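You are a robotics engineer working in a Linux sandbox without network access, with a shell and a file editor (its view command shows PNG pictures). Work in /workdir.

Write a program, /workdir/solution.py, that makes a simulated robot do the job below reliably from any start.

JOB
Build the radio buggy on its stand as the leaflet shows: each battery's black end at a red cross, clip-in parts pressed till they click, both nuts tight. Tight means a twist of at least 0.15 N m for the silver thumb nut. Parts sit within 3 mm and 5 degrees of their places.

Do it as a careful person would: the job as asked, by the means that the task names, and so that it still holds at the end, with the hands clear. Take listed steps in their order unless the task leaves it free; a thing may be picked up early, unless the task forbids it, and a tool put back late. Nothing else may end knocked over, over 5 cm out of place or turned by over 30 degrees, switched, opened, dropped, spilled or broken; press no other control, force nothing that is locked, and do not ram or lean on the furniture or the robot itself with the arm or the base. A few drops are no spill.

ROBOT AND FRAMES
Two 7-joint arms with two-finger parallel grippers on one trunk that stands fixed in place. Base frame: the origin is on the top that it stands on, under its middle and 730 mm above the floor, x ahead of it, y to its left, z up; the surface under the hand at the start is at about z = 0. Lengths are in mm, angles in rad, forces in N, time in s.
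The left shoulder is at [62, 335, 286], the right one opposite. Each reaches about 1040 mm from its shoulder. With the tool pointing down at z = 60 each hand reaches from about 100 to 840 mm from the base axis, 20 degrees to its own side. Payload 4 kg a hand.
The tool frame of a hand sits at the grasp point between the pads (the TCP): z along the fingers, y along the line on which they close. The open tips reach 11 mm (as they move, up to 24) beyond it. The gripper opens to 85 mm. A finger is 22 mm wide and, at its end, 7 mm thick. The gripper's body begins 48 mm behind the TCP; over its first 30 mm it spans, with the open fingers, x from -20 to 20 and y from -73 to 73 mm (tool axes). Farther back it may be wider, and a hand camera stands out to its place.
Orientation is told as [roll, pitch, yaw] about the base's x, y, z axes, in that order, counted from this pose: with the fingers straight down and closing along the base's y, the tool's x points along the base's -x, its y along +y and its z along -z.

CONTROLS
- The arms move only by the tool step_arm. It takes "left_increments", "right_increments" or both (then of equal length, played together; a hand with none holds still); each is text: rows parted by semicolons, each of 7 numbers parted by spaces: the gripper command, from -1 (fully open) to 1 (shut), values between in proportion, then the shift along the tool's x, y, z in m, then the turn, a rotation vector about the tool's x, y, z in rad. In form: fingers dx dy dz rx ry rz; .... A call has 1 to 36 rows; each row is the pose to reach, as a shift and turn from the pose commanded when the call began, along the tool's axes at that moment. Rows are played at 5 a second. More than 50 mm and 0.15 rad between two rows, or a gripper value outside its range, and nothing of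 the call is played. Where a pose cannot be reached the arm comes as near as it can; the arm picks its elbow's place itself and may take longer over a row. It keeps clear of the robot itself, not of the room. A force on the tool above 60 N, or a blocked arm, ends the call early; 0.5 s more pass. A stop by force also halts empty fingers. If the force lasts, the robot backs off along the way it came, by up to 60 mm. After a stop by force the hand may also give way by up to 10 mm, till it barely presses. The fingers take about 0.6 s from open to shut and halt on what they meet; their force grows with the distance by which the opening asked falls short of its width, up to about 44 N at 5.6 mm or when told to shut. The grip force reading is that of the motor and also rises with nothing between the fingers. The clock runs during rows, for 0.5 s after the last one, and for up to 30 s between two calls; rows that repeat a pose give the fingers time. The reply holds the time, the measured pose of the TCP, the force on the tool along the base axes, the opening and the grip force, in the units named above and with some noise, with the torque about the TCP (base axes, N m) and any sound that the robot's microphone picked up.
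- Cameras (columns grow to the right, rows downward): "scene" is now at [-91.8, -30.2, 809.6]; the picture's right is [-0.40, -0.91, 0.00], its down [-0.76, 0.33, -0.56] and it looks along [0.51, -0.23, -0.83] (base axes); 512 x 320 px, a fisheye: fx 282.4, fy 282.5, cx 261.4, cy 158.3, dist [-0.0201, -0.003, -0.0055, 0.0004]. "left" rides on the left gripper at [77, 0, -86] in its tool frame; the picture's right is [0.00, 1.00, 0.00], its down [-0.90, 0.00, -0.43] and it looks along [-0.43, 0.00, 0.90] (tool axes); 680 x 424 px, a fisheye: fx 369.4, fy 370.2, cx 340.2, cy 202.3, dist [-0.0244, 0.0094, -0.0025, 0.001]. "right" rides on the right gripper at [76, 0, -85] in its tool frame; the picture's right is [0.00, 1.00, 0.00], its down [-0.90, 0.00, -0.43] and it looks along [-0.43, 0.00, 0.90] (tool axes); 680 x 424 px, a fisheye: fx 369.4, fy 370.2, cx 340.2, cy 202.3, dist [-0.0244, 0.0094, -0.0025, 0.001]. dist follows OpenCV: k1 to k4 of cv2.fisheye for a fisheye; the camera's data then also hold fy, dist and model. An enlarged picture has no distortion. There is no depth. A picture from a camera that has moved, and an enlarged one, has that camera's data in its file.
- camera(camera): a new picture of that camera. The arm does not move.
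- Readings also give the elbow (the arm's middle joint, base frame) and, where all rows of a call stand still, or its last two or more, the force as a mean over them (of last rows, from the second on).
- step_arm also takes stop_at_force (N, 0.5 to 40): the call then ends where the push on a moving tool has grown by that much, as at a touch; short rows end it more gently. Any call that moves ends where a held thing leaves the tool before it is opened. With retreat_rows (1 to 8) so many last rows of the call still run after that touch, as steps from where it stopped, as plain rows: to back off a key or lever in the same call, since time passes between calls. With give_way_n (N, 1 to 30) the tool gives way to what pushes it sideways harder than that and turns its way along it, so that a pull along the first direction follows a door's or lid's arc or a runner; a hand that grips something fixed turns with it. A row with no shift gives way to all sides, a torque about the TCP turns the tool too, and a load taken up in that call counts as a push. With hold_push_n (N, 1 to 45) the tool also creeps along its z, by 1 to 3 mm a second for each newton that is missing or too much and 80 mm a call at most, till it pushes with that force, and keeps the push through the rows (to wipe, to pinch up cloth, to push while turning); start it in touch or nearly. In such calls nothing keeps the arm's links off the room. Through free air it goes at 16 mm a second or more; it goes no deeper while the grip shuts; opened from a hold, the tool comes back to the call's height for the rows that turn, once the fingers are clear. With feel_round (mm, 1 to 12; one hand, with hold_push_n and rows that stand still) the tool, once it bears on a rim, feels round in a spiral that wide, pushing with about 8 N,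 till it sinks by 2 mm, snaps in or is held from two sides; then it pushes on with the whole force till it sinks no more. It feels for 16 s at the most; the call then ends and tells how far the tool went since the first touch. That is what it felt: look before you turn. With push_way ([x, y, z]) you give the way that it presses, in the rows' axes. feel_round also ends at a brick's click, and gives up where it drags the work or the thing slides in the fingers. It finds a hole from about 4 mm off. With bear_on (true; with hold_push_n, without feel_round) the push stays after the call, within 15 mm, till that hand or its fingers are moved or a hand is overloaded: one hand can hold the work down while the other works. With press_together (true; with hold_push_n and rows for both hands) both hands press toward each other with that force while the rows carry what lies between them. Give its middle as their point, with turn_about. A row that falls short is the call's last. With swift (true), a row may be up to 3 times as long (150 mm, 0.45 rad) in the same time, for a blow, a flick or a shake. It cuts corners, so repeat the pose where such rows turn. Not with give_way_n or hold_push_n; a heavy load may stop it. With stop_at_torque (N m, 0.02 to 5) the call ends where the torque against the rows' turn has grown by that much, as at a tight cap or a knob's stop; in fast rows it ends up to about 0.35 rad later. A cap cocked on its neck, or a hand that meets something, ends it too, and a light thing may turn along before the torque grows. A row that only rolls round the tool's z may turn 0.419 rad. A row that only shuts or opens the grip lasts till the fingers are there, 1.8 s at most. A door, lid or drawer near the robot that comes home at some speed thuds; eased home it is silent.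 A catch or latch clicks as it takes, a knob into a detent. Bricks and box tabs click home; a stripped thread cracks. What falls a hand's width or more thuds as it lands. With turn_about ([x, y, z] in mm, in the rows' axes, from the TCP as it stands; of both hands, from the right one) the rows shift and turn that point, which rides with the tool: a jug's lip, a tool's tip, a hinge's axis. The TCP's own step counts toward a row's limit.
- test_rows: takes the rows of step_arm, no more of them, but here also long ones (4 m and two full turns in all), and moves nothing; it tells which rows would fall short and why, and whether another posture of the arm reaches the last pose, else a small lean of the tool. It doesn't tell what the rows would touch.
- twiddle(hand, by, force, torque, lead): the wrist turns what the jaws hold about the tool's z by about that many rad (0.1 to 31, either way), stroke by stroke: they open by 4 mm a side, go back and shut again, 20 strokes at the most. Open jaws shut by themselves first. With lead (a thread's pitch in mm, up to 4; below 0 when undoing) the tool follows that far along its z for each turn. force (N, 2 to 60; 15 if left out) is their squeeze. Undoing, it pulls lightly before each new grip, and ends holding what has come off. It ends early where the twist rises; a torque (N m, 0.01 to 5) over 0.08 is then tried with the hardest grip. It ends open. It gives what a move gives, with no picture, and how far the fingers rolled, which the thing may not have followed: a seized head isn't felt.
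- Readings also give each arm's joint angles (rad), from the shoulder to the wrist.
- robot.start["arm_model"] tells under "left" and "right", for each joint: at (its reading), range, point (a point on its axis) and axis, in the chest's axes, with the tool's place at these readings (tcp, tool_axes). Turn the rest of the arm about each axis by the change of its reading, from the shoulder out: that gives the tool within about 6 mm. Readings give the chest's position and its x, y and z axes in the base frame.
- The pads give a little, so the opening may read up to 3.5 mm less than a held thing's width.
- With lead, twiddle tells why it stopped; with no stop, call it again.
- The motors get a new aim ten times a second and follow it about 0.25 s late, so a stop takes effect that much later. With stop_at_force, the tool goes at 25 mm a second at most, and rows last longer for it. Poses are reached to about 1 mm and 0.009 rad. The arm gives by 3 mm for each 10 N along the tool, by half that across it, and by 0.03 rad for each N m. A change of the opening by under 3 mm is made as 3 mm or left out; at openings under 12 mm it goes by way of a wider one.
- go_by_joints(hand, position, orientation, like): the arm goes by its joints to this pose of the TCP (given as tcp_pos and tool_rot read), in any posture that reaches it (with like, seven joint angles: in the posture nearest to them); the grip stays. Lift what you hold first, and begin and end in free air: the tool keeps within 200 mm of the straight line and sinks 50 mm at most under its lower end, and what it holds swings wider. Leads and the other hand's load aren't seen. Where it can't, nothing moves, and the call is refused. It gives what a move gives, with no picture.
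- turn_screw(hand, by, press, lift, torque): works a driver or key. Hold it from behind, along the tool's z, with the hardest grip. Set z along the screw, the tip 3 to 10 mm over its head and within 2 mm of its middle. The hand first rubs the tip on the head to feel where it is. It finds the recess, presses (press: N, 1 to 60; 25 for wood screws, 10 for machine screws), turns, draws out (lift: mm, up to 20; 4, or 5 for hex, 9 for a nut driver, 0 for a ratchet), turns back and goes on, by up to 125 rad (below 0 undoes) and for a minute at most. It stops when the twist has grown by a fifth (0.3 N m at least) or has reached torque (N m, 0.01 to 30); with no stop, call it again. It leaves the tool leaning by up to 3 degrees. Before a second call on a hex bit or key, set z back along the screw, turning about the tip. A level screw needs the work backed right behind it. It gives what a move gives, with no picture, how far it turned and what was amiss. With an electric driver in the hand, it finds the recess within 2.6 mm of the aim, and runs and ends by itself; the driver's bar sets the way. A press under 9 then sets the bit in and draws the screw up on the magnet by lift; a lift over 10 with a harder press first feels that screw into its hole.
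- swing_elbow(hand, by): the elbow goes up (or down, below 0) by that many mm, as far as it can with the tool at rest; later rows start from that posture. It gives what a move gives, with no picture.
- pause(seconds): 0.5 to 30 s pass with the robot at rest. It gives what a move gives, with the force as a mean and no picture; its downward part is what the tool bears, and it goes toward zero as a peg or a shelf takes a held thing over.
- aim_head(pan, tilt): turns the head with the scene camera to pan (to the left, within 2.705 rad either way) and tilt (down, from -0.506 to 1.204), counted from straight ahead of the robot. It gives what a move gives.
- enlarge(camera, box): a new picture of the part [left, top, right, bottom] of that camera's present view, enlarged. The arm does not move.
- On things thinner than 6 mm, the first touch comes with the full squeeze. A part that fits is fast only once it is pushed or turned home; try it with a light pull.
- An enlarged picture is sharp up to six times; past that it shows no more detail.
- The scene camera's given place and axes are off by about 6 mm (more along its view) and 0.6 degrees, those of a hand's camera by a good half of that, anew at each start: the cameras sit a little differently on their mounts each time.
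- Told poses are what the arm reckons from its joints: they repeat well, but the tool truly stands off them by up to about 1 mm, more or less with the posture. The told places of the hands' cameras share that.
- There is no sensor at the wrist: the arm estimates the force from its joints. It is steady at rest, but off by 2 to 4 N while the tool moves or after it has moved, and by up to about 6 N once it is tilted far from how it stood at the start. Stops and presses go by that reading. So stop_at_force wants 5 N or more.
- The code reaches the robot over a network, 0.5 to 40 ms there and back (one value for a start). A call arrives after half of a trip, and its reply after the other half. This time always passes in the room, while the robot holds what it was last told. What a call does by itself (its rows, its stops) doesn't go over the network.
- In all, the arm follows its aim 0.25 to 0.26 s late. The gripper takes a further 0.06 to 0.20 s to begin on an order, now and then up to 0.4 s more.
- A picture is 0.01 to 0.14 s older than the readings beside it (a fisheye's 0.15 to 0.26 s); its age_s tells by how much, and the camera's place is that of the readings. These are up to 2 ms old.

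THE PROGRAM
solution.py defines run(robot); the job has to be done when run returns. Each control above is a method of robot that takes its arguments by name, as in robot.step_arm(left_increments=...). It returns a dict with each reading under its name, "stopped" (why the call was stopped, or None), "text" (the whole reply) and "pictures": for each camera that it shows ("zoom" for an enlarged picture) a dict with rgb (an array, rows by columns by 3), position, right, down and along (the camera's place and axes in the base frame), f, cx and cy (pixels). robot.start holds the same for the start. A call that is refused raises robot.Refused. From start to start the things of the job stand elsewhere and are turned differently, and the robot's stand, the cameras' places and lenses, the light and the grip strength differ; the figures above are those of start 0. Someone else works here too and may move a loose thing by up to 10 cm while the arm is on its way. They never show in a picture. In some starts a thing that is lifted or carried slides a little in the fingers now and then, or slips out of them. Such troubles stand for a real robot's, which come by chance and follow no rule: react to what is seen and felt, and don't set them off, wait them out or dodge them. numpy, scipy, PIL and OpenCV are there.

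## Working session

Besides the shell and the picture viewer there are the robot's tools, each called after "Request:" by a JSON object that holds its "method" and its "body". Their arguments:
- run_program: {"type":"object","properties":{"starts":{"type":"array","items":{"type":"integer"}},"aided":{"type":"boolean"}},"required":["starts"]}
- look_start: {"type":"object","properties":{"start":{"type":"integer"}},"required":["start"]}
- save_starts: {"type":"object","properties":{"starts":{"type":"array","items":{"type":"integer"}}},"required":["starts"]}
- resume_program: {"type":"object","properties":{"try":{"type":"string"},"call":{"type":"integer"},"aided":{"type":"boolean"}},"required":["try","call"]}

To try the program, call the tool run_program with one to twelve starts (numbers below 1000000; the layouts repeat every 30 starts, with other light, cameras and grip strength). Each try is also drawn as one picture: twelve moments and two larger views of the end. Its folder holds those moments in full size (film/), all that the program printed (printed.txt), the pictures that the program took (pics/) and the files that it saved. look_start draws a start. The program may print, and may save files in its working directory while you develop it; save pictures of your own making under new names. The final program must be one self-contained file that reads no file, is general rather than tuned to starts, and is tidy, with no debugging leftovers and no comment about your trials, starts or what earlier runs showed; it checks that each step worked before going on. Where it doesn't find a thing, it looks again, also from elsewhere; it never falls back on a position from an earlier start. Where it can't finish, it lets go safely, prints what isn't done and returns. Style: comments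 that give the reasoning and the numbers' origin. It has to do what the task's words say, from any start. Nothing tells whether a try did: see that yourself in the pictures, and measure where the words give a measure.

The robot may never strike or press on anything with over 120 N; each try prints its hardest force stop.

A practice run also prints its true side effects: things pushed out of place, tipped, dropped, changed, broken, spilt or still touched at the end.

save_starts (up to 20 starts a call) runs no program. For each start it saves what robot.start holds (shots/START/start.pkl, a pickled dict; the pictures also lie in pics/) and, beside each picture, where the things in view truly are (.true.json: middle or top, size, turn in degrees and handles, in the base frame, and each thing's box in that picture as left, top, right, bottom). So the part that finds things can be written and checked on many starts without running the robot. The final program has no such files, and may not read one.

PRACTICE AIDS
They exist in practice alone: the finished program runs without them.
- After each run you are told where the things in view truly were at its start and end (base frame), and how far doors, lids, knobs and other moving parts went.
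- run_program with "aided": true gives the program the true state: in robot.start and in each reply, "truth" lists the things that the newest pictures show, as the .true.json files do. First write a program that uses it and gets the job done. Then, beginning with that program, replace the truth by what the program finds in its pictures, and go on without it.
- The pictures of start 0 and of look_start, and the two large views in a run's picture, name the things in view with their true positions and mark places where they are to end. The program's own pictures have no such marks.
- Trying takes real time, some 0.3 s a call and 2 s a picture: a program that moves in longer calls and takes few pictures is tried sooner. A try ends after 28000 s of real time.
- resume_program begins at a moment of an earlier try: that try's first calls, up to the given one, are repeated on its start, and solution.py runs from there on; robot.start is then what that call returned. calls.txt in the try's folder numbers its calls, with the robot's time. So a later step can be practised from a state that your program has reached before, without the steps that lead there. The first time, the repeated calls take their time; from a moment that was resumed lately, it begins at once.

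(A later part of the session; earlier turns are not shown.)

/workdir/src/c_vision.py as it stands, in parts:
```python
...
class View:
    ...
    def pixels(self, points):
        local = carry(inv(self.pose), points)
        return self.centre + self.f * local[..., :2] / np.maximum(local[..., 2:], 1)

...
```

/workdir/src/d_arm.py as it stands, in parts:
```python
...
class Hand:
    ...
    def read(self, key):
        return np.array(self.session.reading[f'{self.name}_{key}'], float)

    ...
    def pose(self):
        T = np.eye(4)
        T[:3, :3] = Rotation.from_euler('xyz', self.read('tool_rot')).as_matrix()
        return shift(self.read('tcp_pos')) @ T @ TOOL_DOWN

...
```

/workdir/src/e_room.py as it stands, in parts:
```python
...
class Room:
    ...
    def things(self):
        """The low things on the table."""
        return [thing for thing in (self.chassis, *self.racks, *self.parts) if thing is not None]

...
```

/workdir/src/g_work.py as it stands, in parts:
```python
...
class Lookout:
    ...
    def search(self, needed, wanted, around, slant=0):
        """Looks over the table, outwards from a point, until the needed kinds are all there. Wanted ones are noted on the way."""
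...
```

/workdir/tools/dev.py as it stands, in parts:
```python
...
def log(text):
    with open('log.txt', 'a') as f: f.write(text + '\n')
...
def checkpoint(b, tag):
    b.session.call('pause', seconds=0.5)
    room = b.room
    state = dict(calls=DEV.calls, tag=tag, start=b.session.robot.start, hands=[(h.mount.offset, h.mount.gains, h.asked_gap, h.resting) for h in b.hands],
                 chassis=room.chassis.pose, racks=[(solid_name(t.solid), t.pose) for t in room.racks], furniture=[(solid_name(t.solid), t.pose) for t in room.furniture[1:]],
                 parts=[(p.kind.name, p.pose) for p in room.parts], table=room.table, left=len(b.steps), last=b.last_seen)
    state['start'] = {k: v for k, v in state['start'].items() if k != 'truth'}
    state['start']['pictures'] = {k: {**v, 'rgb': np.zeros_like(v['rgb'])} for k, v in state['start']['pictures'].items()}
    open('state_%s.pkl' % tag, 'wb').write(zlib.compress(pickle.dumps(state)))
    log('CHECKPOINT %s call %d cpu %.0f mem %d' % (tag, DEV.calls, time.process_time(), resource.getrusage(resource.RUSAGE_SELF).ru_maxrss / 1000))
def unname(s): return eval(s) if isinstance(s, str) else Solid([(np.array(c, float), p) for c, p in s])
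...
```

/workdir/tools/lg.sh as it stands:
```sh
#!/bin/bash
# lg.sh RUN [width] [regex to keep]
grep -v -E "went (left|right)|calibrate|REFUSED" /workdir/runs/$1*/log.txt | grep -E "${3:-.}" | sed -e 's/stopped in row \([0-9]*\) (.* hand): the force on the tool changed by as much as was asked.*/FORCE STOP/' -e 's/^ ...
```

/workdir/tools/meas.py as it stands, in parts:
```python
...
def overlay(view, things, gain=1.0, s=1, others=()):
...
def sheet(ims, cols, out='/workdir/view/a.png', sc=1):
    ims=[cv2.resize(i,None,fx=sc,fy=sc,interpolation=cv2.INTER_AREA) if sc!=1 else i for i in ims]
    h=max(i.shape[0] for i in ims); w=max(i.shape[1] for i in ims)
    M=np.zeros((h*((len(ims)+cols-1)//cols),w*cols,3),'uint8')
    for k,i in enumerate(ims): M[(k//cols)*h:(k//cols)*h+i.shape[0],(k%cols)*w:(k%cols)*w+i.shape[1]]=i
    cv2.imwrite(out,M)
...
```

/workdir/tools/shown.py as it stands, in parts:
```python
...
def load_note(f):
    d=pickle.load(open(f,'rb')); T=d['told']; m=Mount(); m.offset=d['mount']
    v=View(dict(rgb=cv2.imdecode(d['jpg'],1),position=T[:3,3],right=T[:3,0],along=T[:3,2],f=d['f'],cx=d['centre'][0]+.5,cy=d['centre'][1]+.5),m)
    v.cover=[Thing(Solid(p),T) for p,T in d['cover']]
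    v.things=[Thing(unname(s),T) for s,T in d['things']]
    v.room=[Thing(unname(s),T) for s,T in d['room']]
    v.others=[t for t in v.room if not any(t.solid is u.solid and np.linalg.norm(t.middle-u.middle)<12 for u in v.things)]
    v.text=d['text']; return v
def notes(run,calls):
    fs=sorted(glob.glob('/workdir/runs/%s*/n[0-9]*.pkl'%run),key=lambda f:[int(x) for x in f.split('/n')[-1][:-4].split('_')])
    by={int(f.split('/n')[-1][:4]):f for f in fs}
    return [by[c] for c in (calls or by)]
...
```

```bash
cd /workdir; tools/lg.sh 032_start1 330 | grep -v -E "search|tried|buggy|FORCE STOP|rack|mount|room|crosses" | sed 's/CHECKPOINT/CP/' | tail -n +151; python3 - <<'E'
import re,numpy as np
R=[]
for f in ('032_start1','032_start2'):
    for l in open('/workdir/runs/%s/log.txt'%f):
        m=re.search(r'went \w+ (\S+) .* took (\S+) len (\S+) dq \[(.*?)\]',l)
        if m: R.append([float(m[1]),float(m[2]),float(m[3]),*map(float,m[4].split())])
R=np.array(R); dq=np.abs(R[:,3:]); x=dq.max(1)
A=np.c_[x,np.ones(len(x))]; print(len(R), np.linalg.lstsq(A,R[:,1],rcond=None)[0], R[:,0].max())
o=np.argsort(x); print(np.c_[x,R[:,1],R[:,2],dq.argmax(1)][o][::8].round(2).tolist())
res=R[:,1]-A@np.linalg.lstsq(A,R[:,1],rcond=None)[0]; print(np.c_[x,R[:,1],R[:,2],dq.argmax(1),res][np.argsort(-res)[:8]].round(2))
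E
```

```text
 CP 11 call 395 cpu 269 mem 573
399 inspect thumb nut nut(452,-123,14)0.83
399 plan thumb nut left 0.07 True 0.01 0.00 1
404 approach 0.76 0.97 0.00 19.87
407 grasp False 25.70 26 [-0.14 0.28 0.2] [1.4 0.8 1.4]
409 in hand [0.77 0.81 0.9 0.83] [-1.86 -0.13 2.28] [-0.13 1.23 0.01]
413 in hand [0.92 0.94 0.93 0.78] [0. 0. 0.] [-0. -0. 0.]
413 line up [-1.4 -1.02 22.26] [-0.06 -0.08 -0.05]
415 down True [0.5 -0.02 10.46] [-0.4 -0.2 1.8]
417 in hand [0.91 0.91 0.94 0.79] [0. 0. 0.] [-0. -0. -0.]
417 line up [-1.49 -0.86 22.11] [-0.13 -0.09 -0.19]
419 down True [-0.29 1.34 2.21] [-0.7 1. 1.4]
425 placed 0.86 [-0.37 -0.78 4.54] [-0.21 0.12 -0.14]
427 <twiddle> fingers rolled: 15.184 | strokes: 6
427 twiddled [-0.72 -0.37 -0.32] 38.90 [0.07 0.84 -1.25 1.98 0.93 1.06 3.01]
432 placed 0.89 [-1.18 -0.44 0.72] [-0.32 -0.18 -0.13]
434 <twiddle> fingers rolled: 15.184 | strokes: 6
434 twiddled [-0.99 0.53 -1.71] 38.90 [0.08 0.85 -1.25 1.99 0.95 1.06 3.01]
439 placed 0.88 [-0.69 -0.88 0.27] [-0. 0.06 -0.05]
441 <twiddle> fingers rolled: 7.889 | strokes: 5 | stopped: the twist at the wrist rose to the torque asked for
441 twiddled [0.21 0.42 -1.03] 38.30 [0.27 0.6 -0.83 2. 0.63 0.8 1.82]
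446 placed 0.86 [-0.45 -0.96 -0.02] [-0.14 0.01 0.07]
448 <twiddle> fingers rolled: 0.035 | strokes: 2 | stopped: the twist at the wrist rose to the torque asked for
448 twiddled [0.04 0.14 0.07] 38.30 [0.78 0.45 -0.08 2.02 0.06 0.68 1.39]
450 placed 0.85 [-0.4 -0.9 -0.05] [-0.12 -0.12 -0.11]
 CP 12 call 451 cpu 279 mem 573
454 inspect thumb nut nut(296,-288,14)0.81
454 plan thumb nut left 0.07 True 0.00 0.00 1
459 approach 0.68 3.49 0.00 20.04
462 grasp False 25.10 26 [-0.11 0.16 0.1] [-0.8 -0.1 -0.3]
464 in hand [0.74 0.73 0.8 0.73] [-0.88 -0.05 1.99] [-0.12 0.32 0.07]
467 in hand [0.84 0.86 0.86 0.81] [0. 0. 0.] [-0. 0. -0.]
467 line up [-0.47 -1.06 21.76] [-0.03 -0.2 0.83]
469 down True [0.03 -0.56 9.96] [0.3 0.6 0.2]
471 in hand [0.77 0.78 0.78 0.8] [0. 0. 0.] [0. -0. -0.]
471 line up [0.52 -0.13 23.05] [-0.06 -0.24 0.36]
473 down True [-0.48 -0.63 3.45] [-0.3 0.5 1.3]
479 placed 0.82 [-0.25 -0.64 4.52] [0.2 0.01 -0.01]
481 <twiddle> fingers rolled: 15.01 | strokes: 6
481 twiddled [-1.02 -0.08 -0.69] 38.90 [0.36 0.89 -1.11 1.72 0.88 1.11 3.]
490 placed 0.87 [-0.84 -0.09 0.6] [-0.07 -0.19 0.17]
492 <twiddle> fingers rolled: 15.01 | strokes: 6
492 twiddled [-0.72 -0.01 -0.09] 38.30 [0.37 0.89 -1.1 1.72 0.89 1.11 3.]
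501 placed 0.82 [-0.2 -0.6 -0.03] [-0.07 -0.22 0.07]
503 <twiddle> fingers rolled: 8.744 | strokes: 6 | stopped: the twist at the wrist rose to the torque asked for
503 twiddled [-0.08 0.2 -0.66] 39.30 [0.79 0.62 -0.33 1.73 0.27 0.84 0.59]
507 placed 0.79 [-0.18 -0.13 0.18] [0.02 -0.08 0.02]
509 <twiddle> fingers rolled: 0.035 | strokes: 2 | stopped: the twist at the wrist rose to the torque asked for
509 twiddled [-0.26 -0.3 -0.05] 38.30 [0.94 0.59 -0.09 1.74 0.07 0.82 1.34]
511 placed 0.78 [-0.11 -0.84 -0.15] [0.13 0.07 -0.05]
 CP 13 call 512 cpu 288 mem 573
516 inspect aerial wing(522,-399,11)0.85 aerial(447,-294,57)0.90
518 settle 0.90 0.78 [448.59 -294.46 58.31] [0.39 -0.73 -11.96]
518 plan aerial left 0.77 True 0.25 0.26 1
524 approach 0.88 1.50 0.01 5.33
527 grasp False 12.50 11.80 [-0.06 0.44 0.29] [0.3 -0.2 -0.7]
529 in hand [0.9 0.91 0.91 0.89] [0. 0. 0.] [-0. -0. 0.]
533 in hand [0.82 0.88 0.9 0.89] [0.16 0.25 0.55] [-0.21 0.06 -0.11]
533 line up [-1.04 -0.6 15.17] [-0.05 -0.27 0.8]
535 down True [-0.44 0.3 1.77] [-0.1 1.4 0.3]
536 <step_arm> heard: snap
536 pushed [1.06 -0.3 -9.03] [-1.1 4.8 25.2]
540 placed 0.84 [0.28 -0.6 1.09] [-0.16 0.17 -0.01]
 CP 14 call 541 cpu 312 mem 573
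544 inspect wing wing(523,-396,11)0.96
544 plan wing right 0.14 False 0.00 0.02 1
547 approach 0.81 2.40 0.01 4.30
550 grasp False 20.10 20 [-0.22 -0.32 0.13] [1.2 0.6 -0.3]
552 in hand [0.39 0.86 0.85 0.86] [-0.74 -0.44 -0.32] [-0.01 0.8 0.11]
557 in hand [0.73 0.74 0.74 0.74] [0. 0. 0.] [0. 0. 0.]
561 plan wing left 1.96 True 0.28 1.05 1
566 approach 0.80 0.31 0.01 2.75
569 grasp False 20.10 20 [0.45 -0.07 -0.12] [1.4 1.7 -1.2]
571 in hand [0.93 0.95 0.81 0.81] [0. 0. 0.] [0. 0. -0.]
577 in hand [0.8 0.94 0.95 0.41] [-0.21 0.21 -0.43] [-0.07 0.5 0.23]
577 line up [-0.1 0.43 42.28] [0.25 -0.02 0.58]
579 down True [0.2 -0.07 2.08] [1.4 0.6 -0.5]
580 <step_arm> heard: snap
580 pushed [-0.1 -0.27 0.18] [3.2 5.2 26.]
584 placed 0.84 [0.28 0.28 0.24] [0.08 0.23 -0.13]
 CP 15 call 585 cpu 327 mem 573
391 [2.85076813 0.73447542] 0.33
[[0.0, 0.99, 0.72, 0.0], [0.0, 0.81, 0.95, 0.0], [0.0, 1.11, 0.41, 0.0], [0.0, 0.96, 0.95, 0.0], [0.05, 0.89, 23.23, 5.0], [0.07, 0.9, 20.71, 2.0], [0.08, 0.91, 47.22, 5.0], [0.11, 1.0, 36.79, 5.0], [0.13, 1.1, 55.69, 5.0], [0.17, 1.21, 37.28, 5.0], [0.25, 1.46, 65.62, 5.0], [0.3, 1.83, 215.4, 4.0], [0.32, 1.69, 84.07, 5.0], [0.36, 1.71, 94.76, 3.0], [0.4, 1.9, 0.75, 6.0], [0.42, 2.0, 249.41, 1.0], [0.5, 2.19, 336.01, 0.0], [0.53, 2.11, 370.35, 0.0], [0.59, 2.27, 256.27, 0.0], [0.62, 2.4, 302.89, 0.0], [0.65, 2.38, 261.52, 0.0], [0.68, 2.6, 159.26, 4.0], [0.7, 2.49, 247.21, 0.0], [0.71, 2.65, 297.48, 0.0], [0.72, 2.86, 205.55, 6.0], [0.75, 2.8, 255.96, 4.0], [0.77, 2.88, 318.57, 6.0], [0.79, 3.1, 209.74, 6.0], [0.83, 3.0, 447.71, 0.0], [0.87, 3.0, 254.6, 0.0], [0.91, 3.4, 261.39, 0.0], [0.95, 3.48, 146.93, 6.0], [0.99, 3.65, 185.5, 2.0], [1.03, 3.38, 537.45, 0.0], [1.06, 3.74, 262.49, 4.0], [1.11, 3.76, 315.57, 6.0], [1.17, 4.1, 160.15, 5.0], [1.21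, 4.18, 446.44, 0.0], [1.29, 3.9, 460.85, 0.0], [1.35, 4.6, 252.94, 6.0], [1.41, 4.78, 541.5, 6.0], [1.44, 4.9, 202.0, 6.0], [1.61, 5.44, 322.34, 6.0], [1.73, 5.78, 282.84, 6.0], [1.77, 5.9, 278.87, 6.0], [1.9, 6.14, 452.65, 6.0], [2.12, 6.7, 456.59, 6.0], [2.93, 9.18, 159.99, 6.0], [3.53, 10.99, 28.19, 6.0]]
[[  1.37   5.4   90.96   6.     0.76]
 [  1.35   5.3  119.65   6.     0.72]
 [  0.     1.15   0.76   0.     0.42]
 [  0.55   2.69 217.76   6.     0.39]
 [  0.     1.12   0.41   0.     0.39]
 [  0.     1.12   0.41   0.     0.39]
 [  0.     1.11   0.27   0.     0.38]
 [  0.     1.11   0.41   0.     0.38]]
```

```bash
cd /workdir; grep -h twiddled runs/032_start2/log.txt | sed 's/  */ /g'; cat > /tmp/a.py <<'E'
import sys
sys.argv=['x']
exec(open('/workdir/tools/shown.py').read())
ims=[]
for f in notes('032_start1',[404,409,450]):
    v=load_note(f); t=v.things[0]; c=v.pixels(t.middle); r=int(26*v.f/np.linalg.norm(t.middle-v.pose[:3,3])); s=2
    im=overlay(v,v.things,others=v.others,s=s); c=(c*s).astype(int); r*=s
    ims.append(cv2.resize(im[max(0,c[1]-r):c[1]+r,max(0,c[0]-r):c[0]+r],(520,520),interpolation=cv2.INTER_AREA))
sheet(ims,3)
E
python3 /tmp/a.py
```

```text
 464 1154.9 twiddled [ 0.4 1.06 -1.79] 38.40 [ 1.59 0.65 1.24 2.17 -0.79 0.92 -3.06]
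 471 1239.9 twiddled [ 0.62 0.99 -2.12] 38.40 [ 1.58 0.65 1.23 2.18 -0.8 0.89 -3.06]
 478 1276.4 twiddled [ 1.18 0.76 -0.84] 38.40 [ 1.03 0.39 0.4 2.16 -0.25 0.64 -0.21]
 484 1297.9 twiddled [1. 1.11 0.27] 39.20 [ 0.74 0.38 0.02 2.15 -0.02 0.61 1.03]
 516 1421.8 twiddled [-0.61 -0.16 -2.75] 38.80 [ 1.45 0.67 1.48 2.35 -0.87 0.94 -3.07]
 527 1512.3 twiddled [-0.54 -0.76 -2.72] 38.40 [ 1.44 0.65 1.44 2.36 -0.87 0.9 -3.06]
 538 1553.5 twiddled [-0.55 -0.65 -0.35] 38.40 [ 0.7 0.28 0.31 2.34 -0.17 0.54 -0.02]
 544 1574.2 twiddled [-1.01 0.56 0.37] 38.40 [ 0.44 0.28 -0.01 2.33 0.01 0.53 1.16]
```

View /workdir/view/a.png

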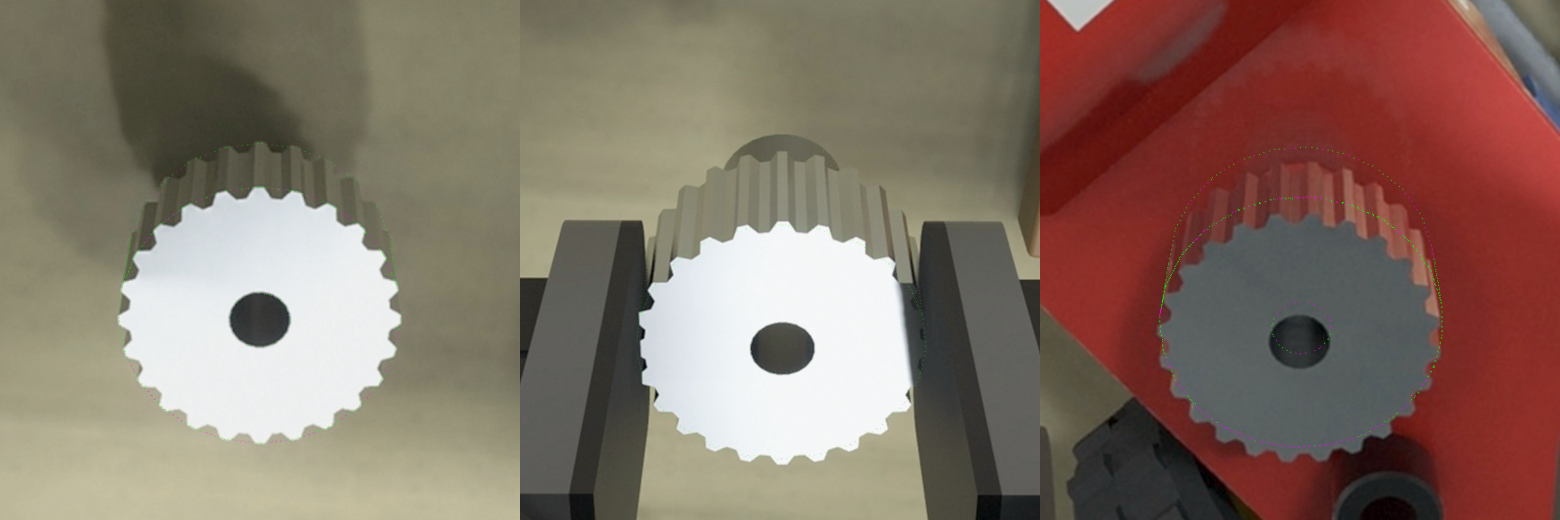

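```bash
cd /workdir; cat > solution.py <<'E'
def run(robot):
    h='left'
    def show(r,t): print(t, r['time_s'], r[h+'_joint angles'], r[h+'_tool_rot'], r[h+'_tcp_pos'][2], r[h+'_finger_gap'], r['text'].split('\n')[-1][-40:] , [l for l in r['text'].split('\n') if 'rolled' in l or 'strokes' in l or 'stopped' in l])
    show(robot.start,'start')
    for by in (1.0, 2.0, 4.0, 7.0, 10):
        show(robot.twiddle(hand=h, by=by, force=15, torque=0.3, lead=0.8), by)
E
```

```text
(no output)
```

Request:
{"method": "resume_program", "body": {"try": "032_start1", "call": 426, "aided": true}}

```text
start 1: the program ran to its end; ended at 1069 s after 5 calls; force stops 0; side effects: none; picture: runs/033_start1/film.png
truly, at the start (base frame, mm): geared rear axle middle [198.0, 87.0, 24.0], turned -101.0 degrees; plain front axle middle [281.0, 329.0, 24.0], turned -82.0 degrees; buggy body middle [202.0, -174.0, 16.0], turned -75.0 degrees; toy motor middle [236.0, 431.0, 8.0], turned 20.0 degrees; gearbox cover middle [504.0, 425.0, 14.0], turned -129.0 degrees; axle clamp middle [366.0, 420.0, 11.0], turned -1.0 degrees; orange battery middle [420.0, 295.0, 19.0], turned 56.0 degrees; orange battery middle [539.0, 218.0, 7.0], turned 101.0 degrees; orange battery middle [451.0, 178.0, 17.0], turned 30.0 degrees; radio receiver middle [237.0, -345.0, 9.0], turned -63.0 degrees; buggy bumper middle [310.0, -374.0, 7.0], turned -10.0 degrees; silver thumb nut middle [454.0, -123.0, 14.0], turned 90.0 degrees; silver thumb nut middle [300.0, -291.0, 14.0], turned 162.0 degrees; buggy aerial middle [450.0, -295.0, 58.0], turned -90.0 degrees; buggy wing middle [525.0, -399.0, 12.0], turned -47.0 degrees; buggy leaflet middle [614.0, -45.0, 133.0], turned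 -91.0 degrees
truly, at the end (base frame, mm): geared rear axle middle [312.0, 82.0, 45.0], turned -90.0 degrees; plain front axle middle [310.0, -82.0, 45.0], turned 90.0 degrees; buggy body middle [311.0, -9.0, 68.0], turned -91.0 degrees; toy motor middle [309.0, 67.0, 45.0], turned -90.0 degrees; gearbox cover middle [311.0, 76.0, 47.0], turned 90.0 degrees; axle clamp middle [309.0, -82.0, 44.0], turned -91.0 degrees; orange battery middle [310.0, 8.0, 39.0], turned -91.0 degrees; orange battery middle [328.0, 8.0, 39.0], turned -91.0 degrees; orange battery middle [292.0, 8.0, 39.0], turned -91.0 degrees; radio receiver middle [310.0, -38.0, 41.0], turned -91.0 degrees; buggy bumper middle [309.0, -114.0, 39.0], turned -91.0 degrees; silver thumb nut middle [310.0, 44.0, 83.0], turned 54.0 degrees; silver thumb nut middle [300.0, -291.0, 14.0], turned 162.0 degrees; buggy aerial middle [450.0, -295.0, 58.0], turned -90.0 degrees; buggy wing middle [525.0, -399.0, 12.0], turned -47.0 degrees; buggy chassis middle [310.0, 0.0, 54.0], turned -91.0 degrees
start 939.5 [0.81, 0.445, -0.047, 2.005, 0.031, 0.695, 1.279] [0.001, 0.0, 0.986] 114.2 38.3 head pan, tilt: [-0.002, 1.1] []
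1.0 945.8 [0.501, 0.492, -0.473, 1.998, 0.333, 0.724, 1.977] [0.0, -0.002, -0.016] 114.7 38.9 strokes: 1 ['fingers rolled: 0.995', 'strokes: 1']
2.0 960.9 [0.199, 0.651, -0.949, 1.984, 0.693, 0.869, 2.571] [-0.005, 0.0, -0.958] 115.1 38.9 strokes: 3 ['fingers rolled: 2.007', 'strokes: 3']
4.0 989.8 [0.511, 0.487, -0.452, 1.998, 0.305, 0.723, 0.665] [0.004, 0.003, 1.327] 114.9 38.9 strokes: 3 ['fingers rolled: 3.997', 'strokes: 3']
7.0 1022.9 [0.349, 0.543, -0.688, 2.002, 0.487, 0.757, 1.206] [-0.009, 0.005, 0.607] 114.4 38.9 strokes: 4 ['fingers rolled: 6.999', 'strokes: 4']
10 1069.0 [0.227, 0.604, -0.873, 2.009, 0.635, 0.799, 1.641] [-0.022, -0.002, 0.033] 114.2 38.9 strokes: 5 ['fingers rolled: 10.001', 'strokes: 5']
```

```bash
cd /workdir && ls && wc -l src/*.py && cat tools/mk.sh && cat tools/main_dev.py && cat tools/lg.sh
```

```text
pics
runs
shots
solution.py
src
start0
tools
view
   233 src/a_geom.py
   249 src/b_models.py
   217 src/c_vision.py
   238 src/d_arm.py
   345 src/e_room.py
   281 src/f_find.py
   148 src/g_work.py
   431 src/h_build.py
    17 src/z_main.py
  2159 total
#!/bin/bash
# mk.sh [dev main file [state.pkl]]: library + dev helpers + main -> solution.py
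cd /workdir
if [ -n "$1" ]; then
  cat src/[a-y]_*.py tools/dev.py tools/truth.py > solution.py
  if [ -n "$2" ]; then python3 -c "
import sys,zlib,base64,pickle
d=open('$2','rb').read(); print('STATE = pickle.loads(zlib.decompress(base64.b64decode(%r)))'%base64.b64encode(d)); print('resume at call',pickle.loads(zlib.decompress(d))['calls'],file=sys.stderr)" >> solution.py; else echo "STATE = None" >> solution.py; fi
  echo "COUNT = ${COUNT:-15}" >> solution.py; cat "$1" >> solution.py
else cat src/*.py > solution.py; fi
python3 -m py_compile solution.py && rm -rf __pycache__

def run(robot):
    log(str([(k, resource.getrlimit(getattr(resource, k))) for k in ("RLIMIT_AS", "RLIMIT_CPU", "RLIMIT_DATA", "RLIMIT_FSIZE")])) if DBG else None
    try:
        if STATE is None:
            b = Builder(Counting(robot)); DEV.room = b.room
            b.prepare()
            note('parts', len(b.room.parts))
            checkpoint(b, '0')
        else:
            b = restore(robot, STATE)
        for _ in range(COUNT):
            if b.steps:
                b.do_next(); checkpoint(b, str(15 - len(b.steps)))
        if COUNT and not b.steps: b.lookout.park(); print('built')
    except Exception:
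        log(traceback.format_exc()); print(traceback.format_exc()[-150:])
#!/bin/bash
# lg.sh RUN [width] [regex to keep]
grep -v -E "went (left|right)|calibrate|REFUSED" /workdir/runs/$1*/log.txt | grep -E "${3:-.}" | sed -e 's/stopped in row \([0-9]*\) (.* hand): the force on the tool changed by as much as was asked.*/FORCE STOP/' -e 's/^ *\([0-9]*\) *[0-9.]* */\1 /' -e 's/  */ /g; s/\[ /[/g; s/ \]/]/g' | cut -c1-${2:-170}
```

```bash
cd /workdir && cat src/h_build.py
```

```text
# ---------------------------------------------------------------- the work

class Step:
    """A part's place in the chassis' frame.

    entry: the height over that place from which it has to be well in line. rest: how high over it it comes to rest
    before it is pressed or screwed home. let_go: the height at which the fingers leave it, where they have no room further down.
    """

    def __init__(self, kind, place, entry, clips=True, rest=1.2, let_go=0):
        self.kind, self.place, self.entry, self.clips, self.rest, self.let_go = kind, place, entry, clips, rest, let_go


def leaflet_steps(battery_yaws):
    return [
        Step(MOTOR, shift(-66, -6.5, 13), 4),
        Step(REAR_AXLE, shift(AXLES[0], 0, 13), 10, clips=False, rest=0),
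        Step(COVER, shift(-76, 0, 0), 25),
        Step(FRONT_AXLE, shift(AXLES[1], 0, 13), 9, clips=False, rest=0),
        Step(CLAMP, shift(AXLES[1], 0, 0), 6),
        *(Step(BATTERY, shift(BAY_MIDDLE, y, 7) @ turn(Z * yaw), 12, rest=4, let_go=3.5 if y else 9.5) for y, yaw in zip(BAYS, battery_yaws)),
        Step(BUMPER, shift(110, 0, 0), 11),
        Step(RECEIVER, shift(38, 0, 0), 5),
        Step(BODY, shift(0, 0, 32), 16, clips=False, rest=0),
        *(Step(NUT, shift(x, 0, 35), 14, clips=False, rest=4.5) for x in POSTS),
        Step(AERIAL, shift(-76, 13, 35.6), 9),
        Step(WING, shift(-110.4, 0, 0), 35)]


def battery_yaws(view, chassis):
    """For each bay, the turn that brings a battery's black end to the red cross."""
    def redness(x, y):
        tone = tones(sample(view.log, view.pixels(carry(chassis.pose, [(x, y, 0) + 3 * BALL * (1, 1, 0)]))))
        return tone[..., 1].mean()
    note('crosses', [(round(float(redness(BAY_MIDDLE + 16, y)), 2), round(float(redness(BAY_MIDDLE - 16, y)), 2)) for y in BAYS], view=view)
    return [0 if redness(BAY_MIDDLE + 16, y) > redness(BAY_MIDDLE - 16, y) else np.pi for y in BAYS]


CLIP_FORCE = 27     # N; the stiffest clips need about 20
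NUT_TORQUE = 0.3    # N m; twice what is asked, as the wrist feels the twist only to about 0.1
PITCH = 0.8         # of the M5 posts


class Builder:
    def __init__(self, robot):
        self.session = Session(robot)
        self.hands = [Hand(self.session, name) for name in ('left', 'right')]
        self.room = Room(self.hands)
        self.lookout = Lookout(self.session, self.room)
        self.steps = leaflet_steps([0] * len(BAYS))     # those still to do
        self.held = None        # the plan by which a hand holds a part
        self.tried = False      # whether the present part has been to its place
        self.last_seen = None   # where to begin looking for a part that has gone

    @property
    def wanted(self):
        return [step.kind for step in self.steps]

    def prepare(self):
        lookout, room = self.lookout, self.room
        lookout.get_bearings()
        self.steps = leaflet_steps(battery_yaws(lookout.look_down(room.chassis.pose[:3, 3], 70).views[0], room.chassis))
        self.last_seen = room.chassis.middle
        lookout.search(self.wanted, self.wanted, self.last_seen)

    def do_next(self):
        """Fits the next part; whatever goes wrong, it begins again with a look at how things are."""
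        room, step = self.room, self.steps[0]
        room.misses, self.session.sounds, self.tried = [], [], False
        for _ in range(10):
            try:
                part = self.locate(step)
                if not self.sits(part, step, 3, step.rest + 4):
                    self.bring(part, step)
                self.fasten(part, step)
                break
            except Trouble as trouble:
                print(f'{step.kind.name}: {trouble}')
                note('TROUBLE', step.kind.name, trouble)
                self.recover()
        else:
            raise Trouble(f'the {step.kind.name} could not be fitted')
        # From now on it is a piece of the buggy.
        room.chassis = Thing(Solid(room.chassis.solid.pieces + moved(step.place, part.solid.pieces)), room.chassis.pose)
        del self.steps[0]
        room.parts = [other for other in room.parts if other is not part and other.kind in self.wanted]

    # ------------------------------------------------------------ taking

    def locate(self, step):
        """A part for this step, as it lies now."""
        room, kind = self.room, step.kind
        place = room.chassis.pose @ step.place
        guesses = [Part(kind, shift(step.rest * Z) @ place)] if self.tried else []
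        for slant in (0, 0, 0.5, 0.5):
            self.lookout.search([other for other in self.wanted if other.family is kind.family], self.wanted, self.last_seen, slant)
            known = [part for part in room.parts if part.kind.family is kind.family]
            for part in sorted(known, key=lambda part: (part.kind is not kind, np.linalg.norm(part.middle - place[:3, 3]))):
                self.last_seen = part.middle
                part = self.lookout.inspect(part, kind, self.wanted, guesses)
                if part is not None:
                    return part
        raise Missing(f'the {kind.name} is nowhere to be seen')

    def sits(self, part, step, sideways, above):
        """Whether the part is in its place, within these limits."""
        place = self.room.chassis.pose @ step.place
        pose = part.pose_like(place)
        off = (pose - place)[:3, 3]
        return np.linalg.norm(off[:2]) < sideways and abs(off[2]) < above and apart(pose, place)[1] < 0.025 * above

    def bring(self, part, step):
        """Takes the part, by way of the table if need be, and sets it into its place."""
        room = self.room
        goal = shift(step.let_go * Z) @ room.chassis.pose @ step.place
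        raised = Thing(part.solid, shift(8 * Z) @ part.pose)
        for other in room.parts:
            if other is not part and other.middle[2] > part.middle[2] and raised.clearance(carry(other.pose, other.solid.skin(4))).min() < -1:
                self.clear_away(other)
        hand = None
        for _ in range(6):
            plan = hand and plan_move(room, part, [part.pose], [goal], [hand], hand.joints)
            plan = plan or plan_move(room, part, [part.pose], [goal], self.hands)
            last = plan is not None
            plan = plan or plan_stopover(room, part, goal)
            if plan is None:
                near = [other for other in room.parts if other is not part
                        and other.clearance(carry(part.pose, part.solid.skin(4))).min() < 25]
                if near:
                    self.clear_away(min(near, key=lambda other: np.linalg.norm(other.middle - part.middle)))
                raise Trouble('there is no way to grip it')
            note('plan', part.kind.name, plan.hand.name, plan.cost, last, lean(plan.start @ plan.grip), lean(plan.goal @ plan.grip), plan.hold.axis)
            hand = plan.hand
            if self.approach(plan):
                self.grasp(plan)
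                if last:
                    return self.put_in(plan, step)
                self.put_down(plan)
                hand = None
        raise Trouble('it cannot be brought to its place')

    def clear_away(self, other):
        """Moves a part that is in the way to a free spot, after which things have to be looked at again."""
        other = self.lookout.inspect(other, other.kind, self.wanted)
        step = other and next(step for step in self.steps if step.kind is other.kind)
        plan = other and plan_stopover(self.room, other, self.room.chassis.pose @ step.place)
        if plan and self.approach(plan):
            self.grasp(plan)
            self.put_down(plan)
            raise Trouble(f'the {other.kind.name} was in the way')

    def approach(self, plan):
        """Brings the hand before the part and looks at it; tells whether the plan still holds."""
        room, hand, part = self.room, plan.hand, plan.part
        room.make_way(hand)
        part.pose = plan.start
        gap = min(FULL_GAP, plan.hold.width + plan.opening)
        planned = part.pose @ plan.grip
        # It counts as a miss until the part is in the hand.
        room.misses.append(planned)
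        joints, _ = room.posture(hand, [planned @ shift(-BACK_OFF * Z), planned, shift(40 * Z) @ planned], round(gap), margin=6, care=0.3)
        if joints is None:
            raise Trouble('it is out of reach')
        hand.set_gap(gap)
        room.travel(hand, joints)
        view = hand.look(part.outline(20))
        support = fit([view], part, room.things, lying_doubt(part, 3, 0.05), (5, 2.5, 1.2, 0.6))
        tool = part.pose @ plan.grip
        distance, angle = apart(tool, planned)
        room_left = free_depth(tool, room.skin_near(tool[:3, 3], but=part), (round(plan.hold.gap), round(gap)), 0.7)
        note('approach', support, distance, angle, room_left, view=view, things=[part])
        if support < 0.5:
            raise Trouble('it does not lie as it did')
        room.misses.pop()
        return distance < 20 and angle < 0.2 and room_left > -0.5

    def grasp(self, plan):
        hand, part = plan.hand, plan.part
        tool, gap = part.pose @ plan.grip, hand.asked_gap
        hand.slide(tool @ shift(-28 * Z))
        met = hand.feel(tool, 12, speed=25)
        if not met:
            hand.set_gap(0)
        note('grasp', met, hand.gap, plan.hold.width, (inv(tool) @ hand.pose)[:3, 3], hand.read('ft_force'))
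        if met or not plan.hold.gap - 4 < hand.gap < plan.hold.width + 1.5:
            self.room.misses.append(tool)
            hand.set_gap(gap)
            hand.slide(tool @ shift(-BACK_OFF * Z))
            raise Trouble('the fingers met something' if met else 'the fingers missed it')
        # The fingers have centred it between them.
        centre = carry(inv(hand.pose) @ part.pose, np.eye(3)[plan.hold.axis] * np.mean(plan.hold.span))
        plan.grip = inv(part.pose) @ hand.pose @ shift(centre[1] * Y)
        self.held = plan
        hand.slide(shift(40 * Z) @ hand.pose)
        self.check_grip(plan)

    def check_held(self, plan):
        plan.part.pose = plan.hand.pose @ inv(plan.grip)
        if plan.hand.gap < plan.hold.gap - 4:
            raise Trouble('it has slipped out')

    def check_grip(self, plan, also=()):
        """Measures how the part sits in the fingers, in a picture that takes in these points too; returns that."""
        self.check_held(plan)
        hand, part, hold = plan.hand, plan.part, plan.hold
        view = hand.look(np.vstack([part.outline(8), *also]))
        solid = part.solid
        if hold.squash:
            solid = Solid(moved(np.diag(1 + np.eye(4)[hold.axis] * (hand.gap / hold.width - 1)), solid.pieces))
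        others = [thing for thing in self.room.things if thing is not part]
        # Between flat pads it can only slide in their plane, and turn in it. One view tells that turn badly,
        # so a larger change is believed only where it fits clearly better.
        spins = part.kind.round_about is not None and abs(part.kind.round_about[hold.axis]) > 0.9
        before, supports = part.pose, [fit([view], Thing(solid, part.pose), others, np.ones(6), ())]
        support = supports[0]
        for slide, twist, reaches in ((0.7, 0.006, (3, 1.2, 0.6)), (2, 0.05, (5, 2.5, 1.2, 0.6)), (6, 0.2, (12, 6, 3, 1.5, 0.6))):
            held = Thing(solid, before)
            better = fit([view], held, others, (slide, 0.3, slide, 0.006, 0.001 if spins else twist, 0.006), reaches, hand.pose)
            supports.append(better)
            if better > support + 0.04:
                support, part.pose = better, held.pose
        note('in hand', np.round(supports, 2), hand.pose[:3, :3].T @ (part.middle - carry(before, part.solid.middle)), np.degrees(rotvec(inv(hand.pose) @ part.pose @ plan.grip)), view=view, things=[Thing(solid, part.pose)])
        if support < 0.45:
            raise Trouble('it cannot be made out between the fingers')
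        plan.grip = inv(part.pose) @ hand.pose
        return view

    # ------------------------------------------------------------ putting

    def carry_over(self, plan, height):
        hand, load = plan.hand, (plan.part, plan.grip)
        tool = plan.goal @ plan.grip
        joints, _ = self.room.posture(hand, [shift(height * Z) @ tool, tool], round(hand.gap), load, margin=6, care=0.3)
        if joints is None:
            raise Trouble('its place is out of reach')
        self.room.travel(hand, joints, load)

    def let_go(self, plan):
        hand = plan.hand
        plan.part.pose = hand.pose @ inv(plan.grip)
        self.held, self.last_seen = None, plan.part.middle
        hand.set_gap(max(hand.gap, plan.hold.width) + LET_GO)
        hand.slide(hand.pose @ shift(-BACK_OFF * Z), speed=80)

    def put_down(self, plan):
        self.carry_over(plan, 25)
        self.check_grip(plan)
        plan.hand.slide(shift(5 * Z) @ plan.goal @ plan.grip)
        plan.hand.feel(shift(-0.3 * Z) @ plan.goal @ plan.grip, 6)
        self.let_go(plan)
        plan.part.pose = plan.goal

    def recover(self):
        """Gets the hands empty: a part that is still held goes back to the table as it was picked up."""
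        room, plan = self.room, self.held
        if plan is None:
            return
        hand, part = plan.hand, plan.part
        room.misses.append(plan.start @ plan.grip)
        lying = shift(-carry(plan.start, part.solid.middle) * (1, 1, 0) - carry(plan.start, part.solid.corners)[:, 2].min() * Z) @ plan.start
        for plan.goal in [plan.start] * bool(room.level(plan.start[:3, 3]) < DECK - 8) + [shift(spot) @ lying for spot in free_spots(room, part)]:
            try:
                self.check_held(plan)
                if room.spare(hand, hand.joints[None], round(hand.gap), (part, plan.grip))[0] < 8:
                    hand.slide(shift(35 * Z) @ hand.pose, speed=60)
                self.carry_over(plan, 30)
                break
            except Trouble:
                continue
        if hand.gap > plan.hold.gap - 4:
            hand.feel(shift(-hand.pose[2, 3] * Z) @ hand.pose, 6, speed=25)
            self.let_go(plan)
        else:
            self.held, self.last_seen = None, part.middle
            room.parts.remove(part)
            hand.slide(shift(40 * Z) @ hand.pose, speed=80)

    def buggy_in(self, view, part):
        """The buggy as this view shows it. The errors of arm and camera are in that, and drop out against the part's."""
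        room = self.room
        seen = Thing(room.chassis.solid, room.chassis.pose)
        support = fit([view], seen, [*room.racks, *room.parts], (1.2, 1.2, 0.4, 0.002, 0.002, 0.006))
        note('buggy', support, (inv(room.chassis.pose) @ seen.pose)[:3, 3], np.degrees(rotvec(inv(room.chassis.pose) @ seen.pose)[2]), view=view, things=[seen, part])
        return seen

    def line_up(self, plan, step):
        """Holds the part just over its place; returns the tool's pose that seats it."""
        room, hand, part = self.room, plan.hand, plan.part
        place = shift(-step.let_go * Z) @ inv(room.chassis.pose) @ plan.goal
        goal = room.chassis.pose @ place
        for height in (8, 5, 5, 5):
            hand.slide(shift((step.entry + height) * Z) @ goal @ plan.grip)
            view = self.check_grip(plan, [Thing(part.solid, goal).outline(25)])
            goal = self.buggy_in(view, part).pose @ place
            off = (part.pose - goal)[:3, 3]
            note('line up', off, np.degrees(rotvec(part.pose @ inv(goal))))
            if np.linalg.norm(off[:2]) < 2.5 and apart(part.pose_like(goal), goal)[1] < 0.012 + 0.3 / part.solid.radius:
                break
        # Small turns are not followed well, so the rest of the way is a pure shift.
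        tool = frame(*hand.aim[:3, :3].T, hand.pose[:3, 3] - off)
        if free_depth(shift(step.let_go * Z) @ tool, room.skin_near(tool[:3, 3], but=part), [round(hand.gap)], 0) < -3:
            raise Trouble('it has slid so that the fingers have no room')
        return tool

    @property
    def clicked(self):
        return self.session.sounds.count('snap') > self.session.sounds.count('pop')

    def put_in(self, plan, step):
        hand = plan.hand
        self.carry_over(plan, step.entry + 22 - step.let_go)
        push, self.tried = step.clips and not step.let_go, True
        for attempt in range(3):
            tool = self.line_up(plan, step)
            hand.slide(shift((step.entry + 2) * Z) @ tool)
            met = hand.feel(shift((step.let_go - 2) * Z) @ tool, 8)
            self.check_held(plan)

            def caught():
                return hand.pose[2, 3] - tool[2, 3] > max(step.rest, step.let_go) + 3.5

            note('down', met, hand.pose[:3, 3] - tool[:3, 3], hand.read('ft_force'))
            down = (-hand.pose[2, :3]).tolist()
            if attempt and met and (push or caught()):
                hand.play([hand.aim] * 6, hold_push_n=CLIP_FORCE if push else 9, push_way=down, feel_round=3)
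                note('felt round', hand.pose[:3, 3] - tool[:3, 3], hand.read('ft_force'))
            elif push and not caught():
                hand.play([hand.aim] * 10, hold_push_n=CLIP_FORCE, push_way=down)
                note('pushed', hand.pose[:3, 3] - tool[:3, 3], hand.read('ft_force'))
            if self.clicked or not caught() and (not push or attempt):
                hand.slide(hand.pose)       # takes the push off
                return self.let_go(plan)
        raise Trouble('it does not go into its place')

    # ------------------------------------------------------------ fastening

    def measure(self, hand, part, step):
        """Updates the pose of a part that should be in its place from a look at it and the buggy round it."""
        room = self.room
        part.pose = room.chassis.pose @ step.place
        view = hand.look(part.outline(20))
        seen = self.buggy_in(view, part)
        # One view mixes up height and sideways shift, so it is taken to be in its place unless that fits clearly worse.
        part.support = -1
        for height, doubt, handicap in ((0, 0.4, 0), (step.rest, 0.4, 0), (step.rest, 2, 0.06)):
            tried = Thing(part.solid, shift(height * Z) @ seen.pose @ step.place)
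            support = fit([view], tried, [seen, *room.racks, *(other for other in room.parts if other is not part)],
                          (doubt, doubt, doubt, *[0.02 * doubt] * 3), (1 + 2 * doubt, 0.5 + doubt, 0.6))
            note('   tried', support, (inv(seen.pose) @ tried.pose)[:3, 3] - step.place[:3, 3])
            if support - handicap > part.support:
                part.support, part.pose = support, tried.pose
        part.pose = room.chassis.pose @ inv(seen.pose) @ part.pose
        note('placed', part.support, (inv(room.chassis.pose) @ part.pose)[:3, 3] - step.place[:3, 3], np.degrees(rotvec(inv(room.chassis.pose) @ part.pose @ inv(step.place))), view=view, things=[part])
        return seen

    def fasten(self, part, step):
        """Presses or screws home a part that has been set in its place, and checks it."""
        hand = min(self.hands, key=lambda hand: np.linalg.norm(hand.pose[:3, 3] - part.middle))
        if step.kind is NUT:
            hand = self.screw(hand, part, step)
        for force in (CLIP_FORCE, 40):
            if step.clips and not self.clicked:
                self.measure(hand, part, step)
                if part.support < 0.45 or not self.sits(part, step, 3, step.rest + 4):
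                    raise Trouble('it has not stayed in its place')
                hand = self.press(hand, part, step, force)
        self.measure(hand, part, step)
        if part.support < 0.45 or not self.sits(part, step, 2.5, 3):
            raise Trouble('it does not sit right')
        if step.clips and not self.clicked:
            raise Trouble('it has not clicked')

    def press(self, hand, part, step, force):
        """Presses on the part's top with shut fingers; returns the hand that did."""
        room = self.room
        top = carry(room.chassis.pose @ step.place, Z * (200 - part.solid.cast(200 * Z, -Z[None])[0][0]))
        skin, found = room.skin_near(top, but=part), []
        for other, yaw in itertools.product(self.hands, STEPS[::2]):
            tool = frame(*(room.chassis.pose @ turn(Z * yaw) @ TOOL_DOWN)[:3, :3].T, top + tip_reach(0) * Z)
            free = free_depth(tool, skin, [0], 1.0)
            joints, cost = room.posture(other, [shift(30 * Z) @ tool, tool], 0, like=other.joints) if free > 0.5 else (None, 0)
            if joints is not None:
                found.append((cost + 5 * (other is not hand) - min(free, 5) / 3, len(found), other, joints, tool))
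        if not found:
            raise Trouble('no finger can get at it')
        _, _, hand, joints, tool = min(found)
        room.make_way(hand)
        hand.set_gap(0)
        room.travel(hand, joints)
        hand.feel(shift(-3 * Z) @ tool, 6, speed=25)
        hand.play([hand.aim] * 10, hold_push_n=force)
        note('pressed', force, hand.pose[:3, 3] - tool[:3, 3], hand.read('ft_force'))
        hand.slide(shift(45 * Z) @ tool)
        return hand

    def screw(self, hand, part, step):
        """Twiddles a nut tight; returns the hand that did."""
        room, tight = self.room, 0
        # The fingers take the top 9 mm of it, which keeps them over the cabin as they turn.
        grip = shift(0, 0, 19 + tip_reach(26)) @ TOOL_DOWN
        over = shift(35 * Z) @ room.chassis.pose @ step.place @ grip
        found = [(cost + 1.5 * (other is not hand), k, other, joints) for k, (other, yaw) in enumerate(itertools.product(self.hands, STEPS[::6]))
                 for joints, cost in [room.posture(other, [over @ turn(Z * yaw)], 40)] if joints is not None]
        if not found:
            raise Trouble('no hand can stand upright over it')
        _, _, hand, joints = min(found)
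        # Each stroke rolls the wrist by 2.6 rad. Begun here, it stays clear of the joint's ends and the elbow stays put.
        joints[6] = 1.3
        room.make_way(hand)
        for _ in range(8):
            hand.set_gap(38)
            room.travel(hand, joints)
            seen = self.measure(hand, part, step)
            if part.support < 0.45 or not self.sits(part, step, 3, step.rest + 4):
                raise Trouble('it is not on its post')
            height = np.clip(part.pose[2, 3] - (room.chassis.pose @ step.place)[2, 3], 0, step.rest)
            tool = frame(*hand.aim[:3, :3].T, (shift(height * Z) @ seen.pose @ step.place @ grip)[:3, 3])
            if hand.feel(tool, 12, speed=25):
                hand.slide(shift(35 * Z) @ hand.pose)
                raise Trouble('the fingers met something')
            text = self.session.call('twiddle', hand=hand.name, by=31, force=15, torque=NUT_TORQUE, lead=PITCH)['text']
            hand.aim, hand.asked_gap = hand.pose, hand.gap
            note('twiddled', hand.pose[:3, 3] - tool[:3, 3], hand.gap, hand.joints)
            hand.slide(shift(35 * Z) @ hand.pose)
            # A nut that is really tight stops a second try as well.
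            tight = tight + 1 if 'rose to the torque' in text else 0
            if tight == 2:
                return hand
        raise Trouble('it does not get tight')
```

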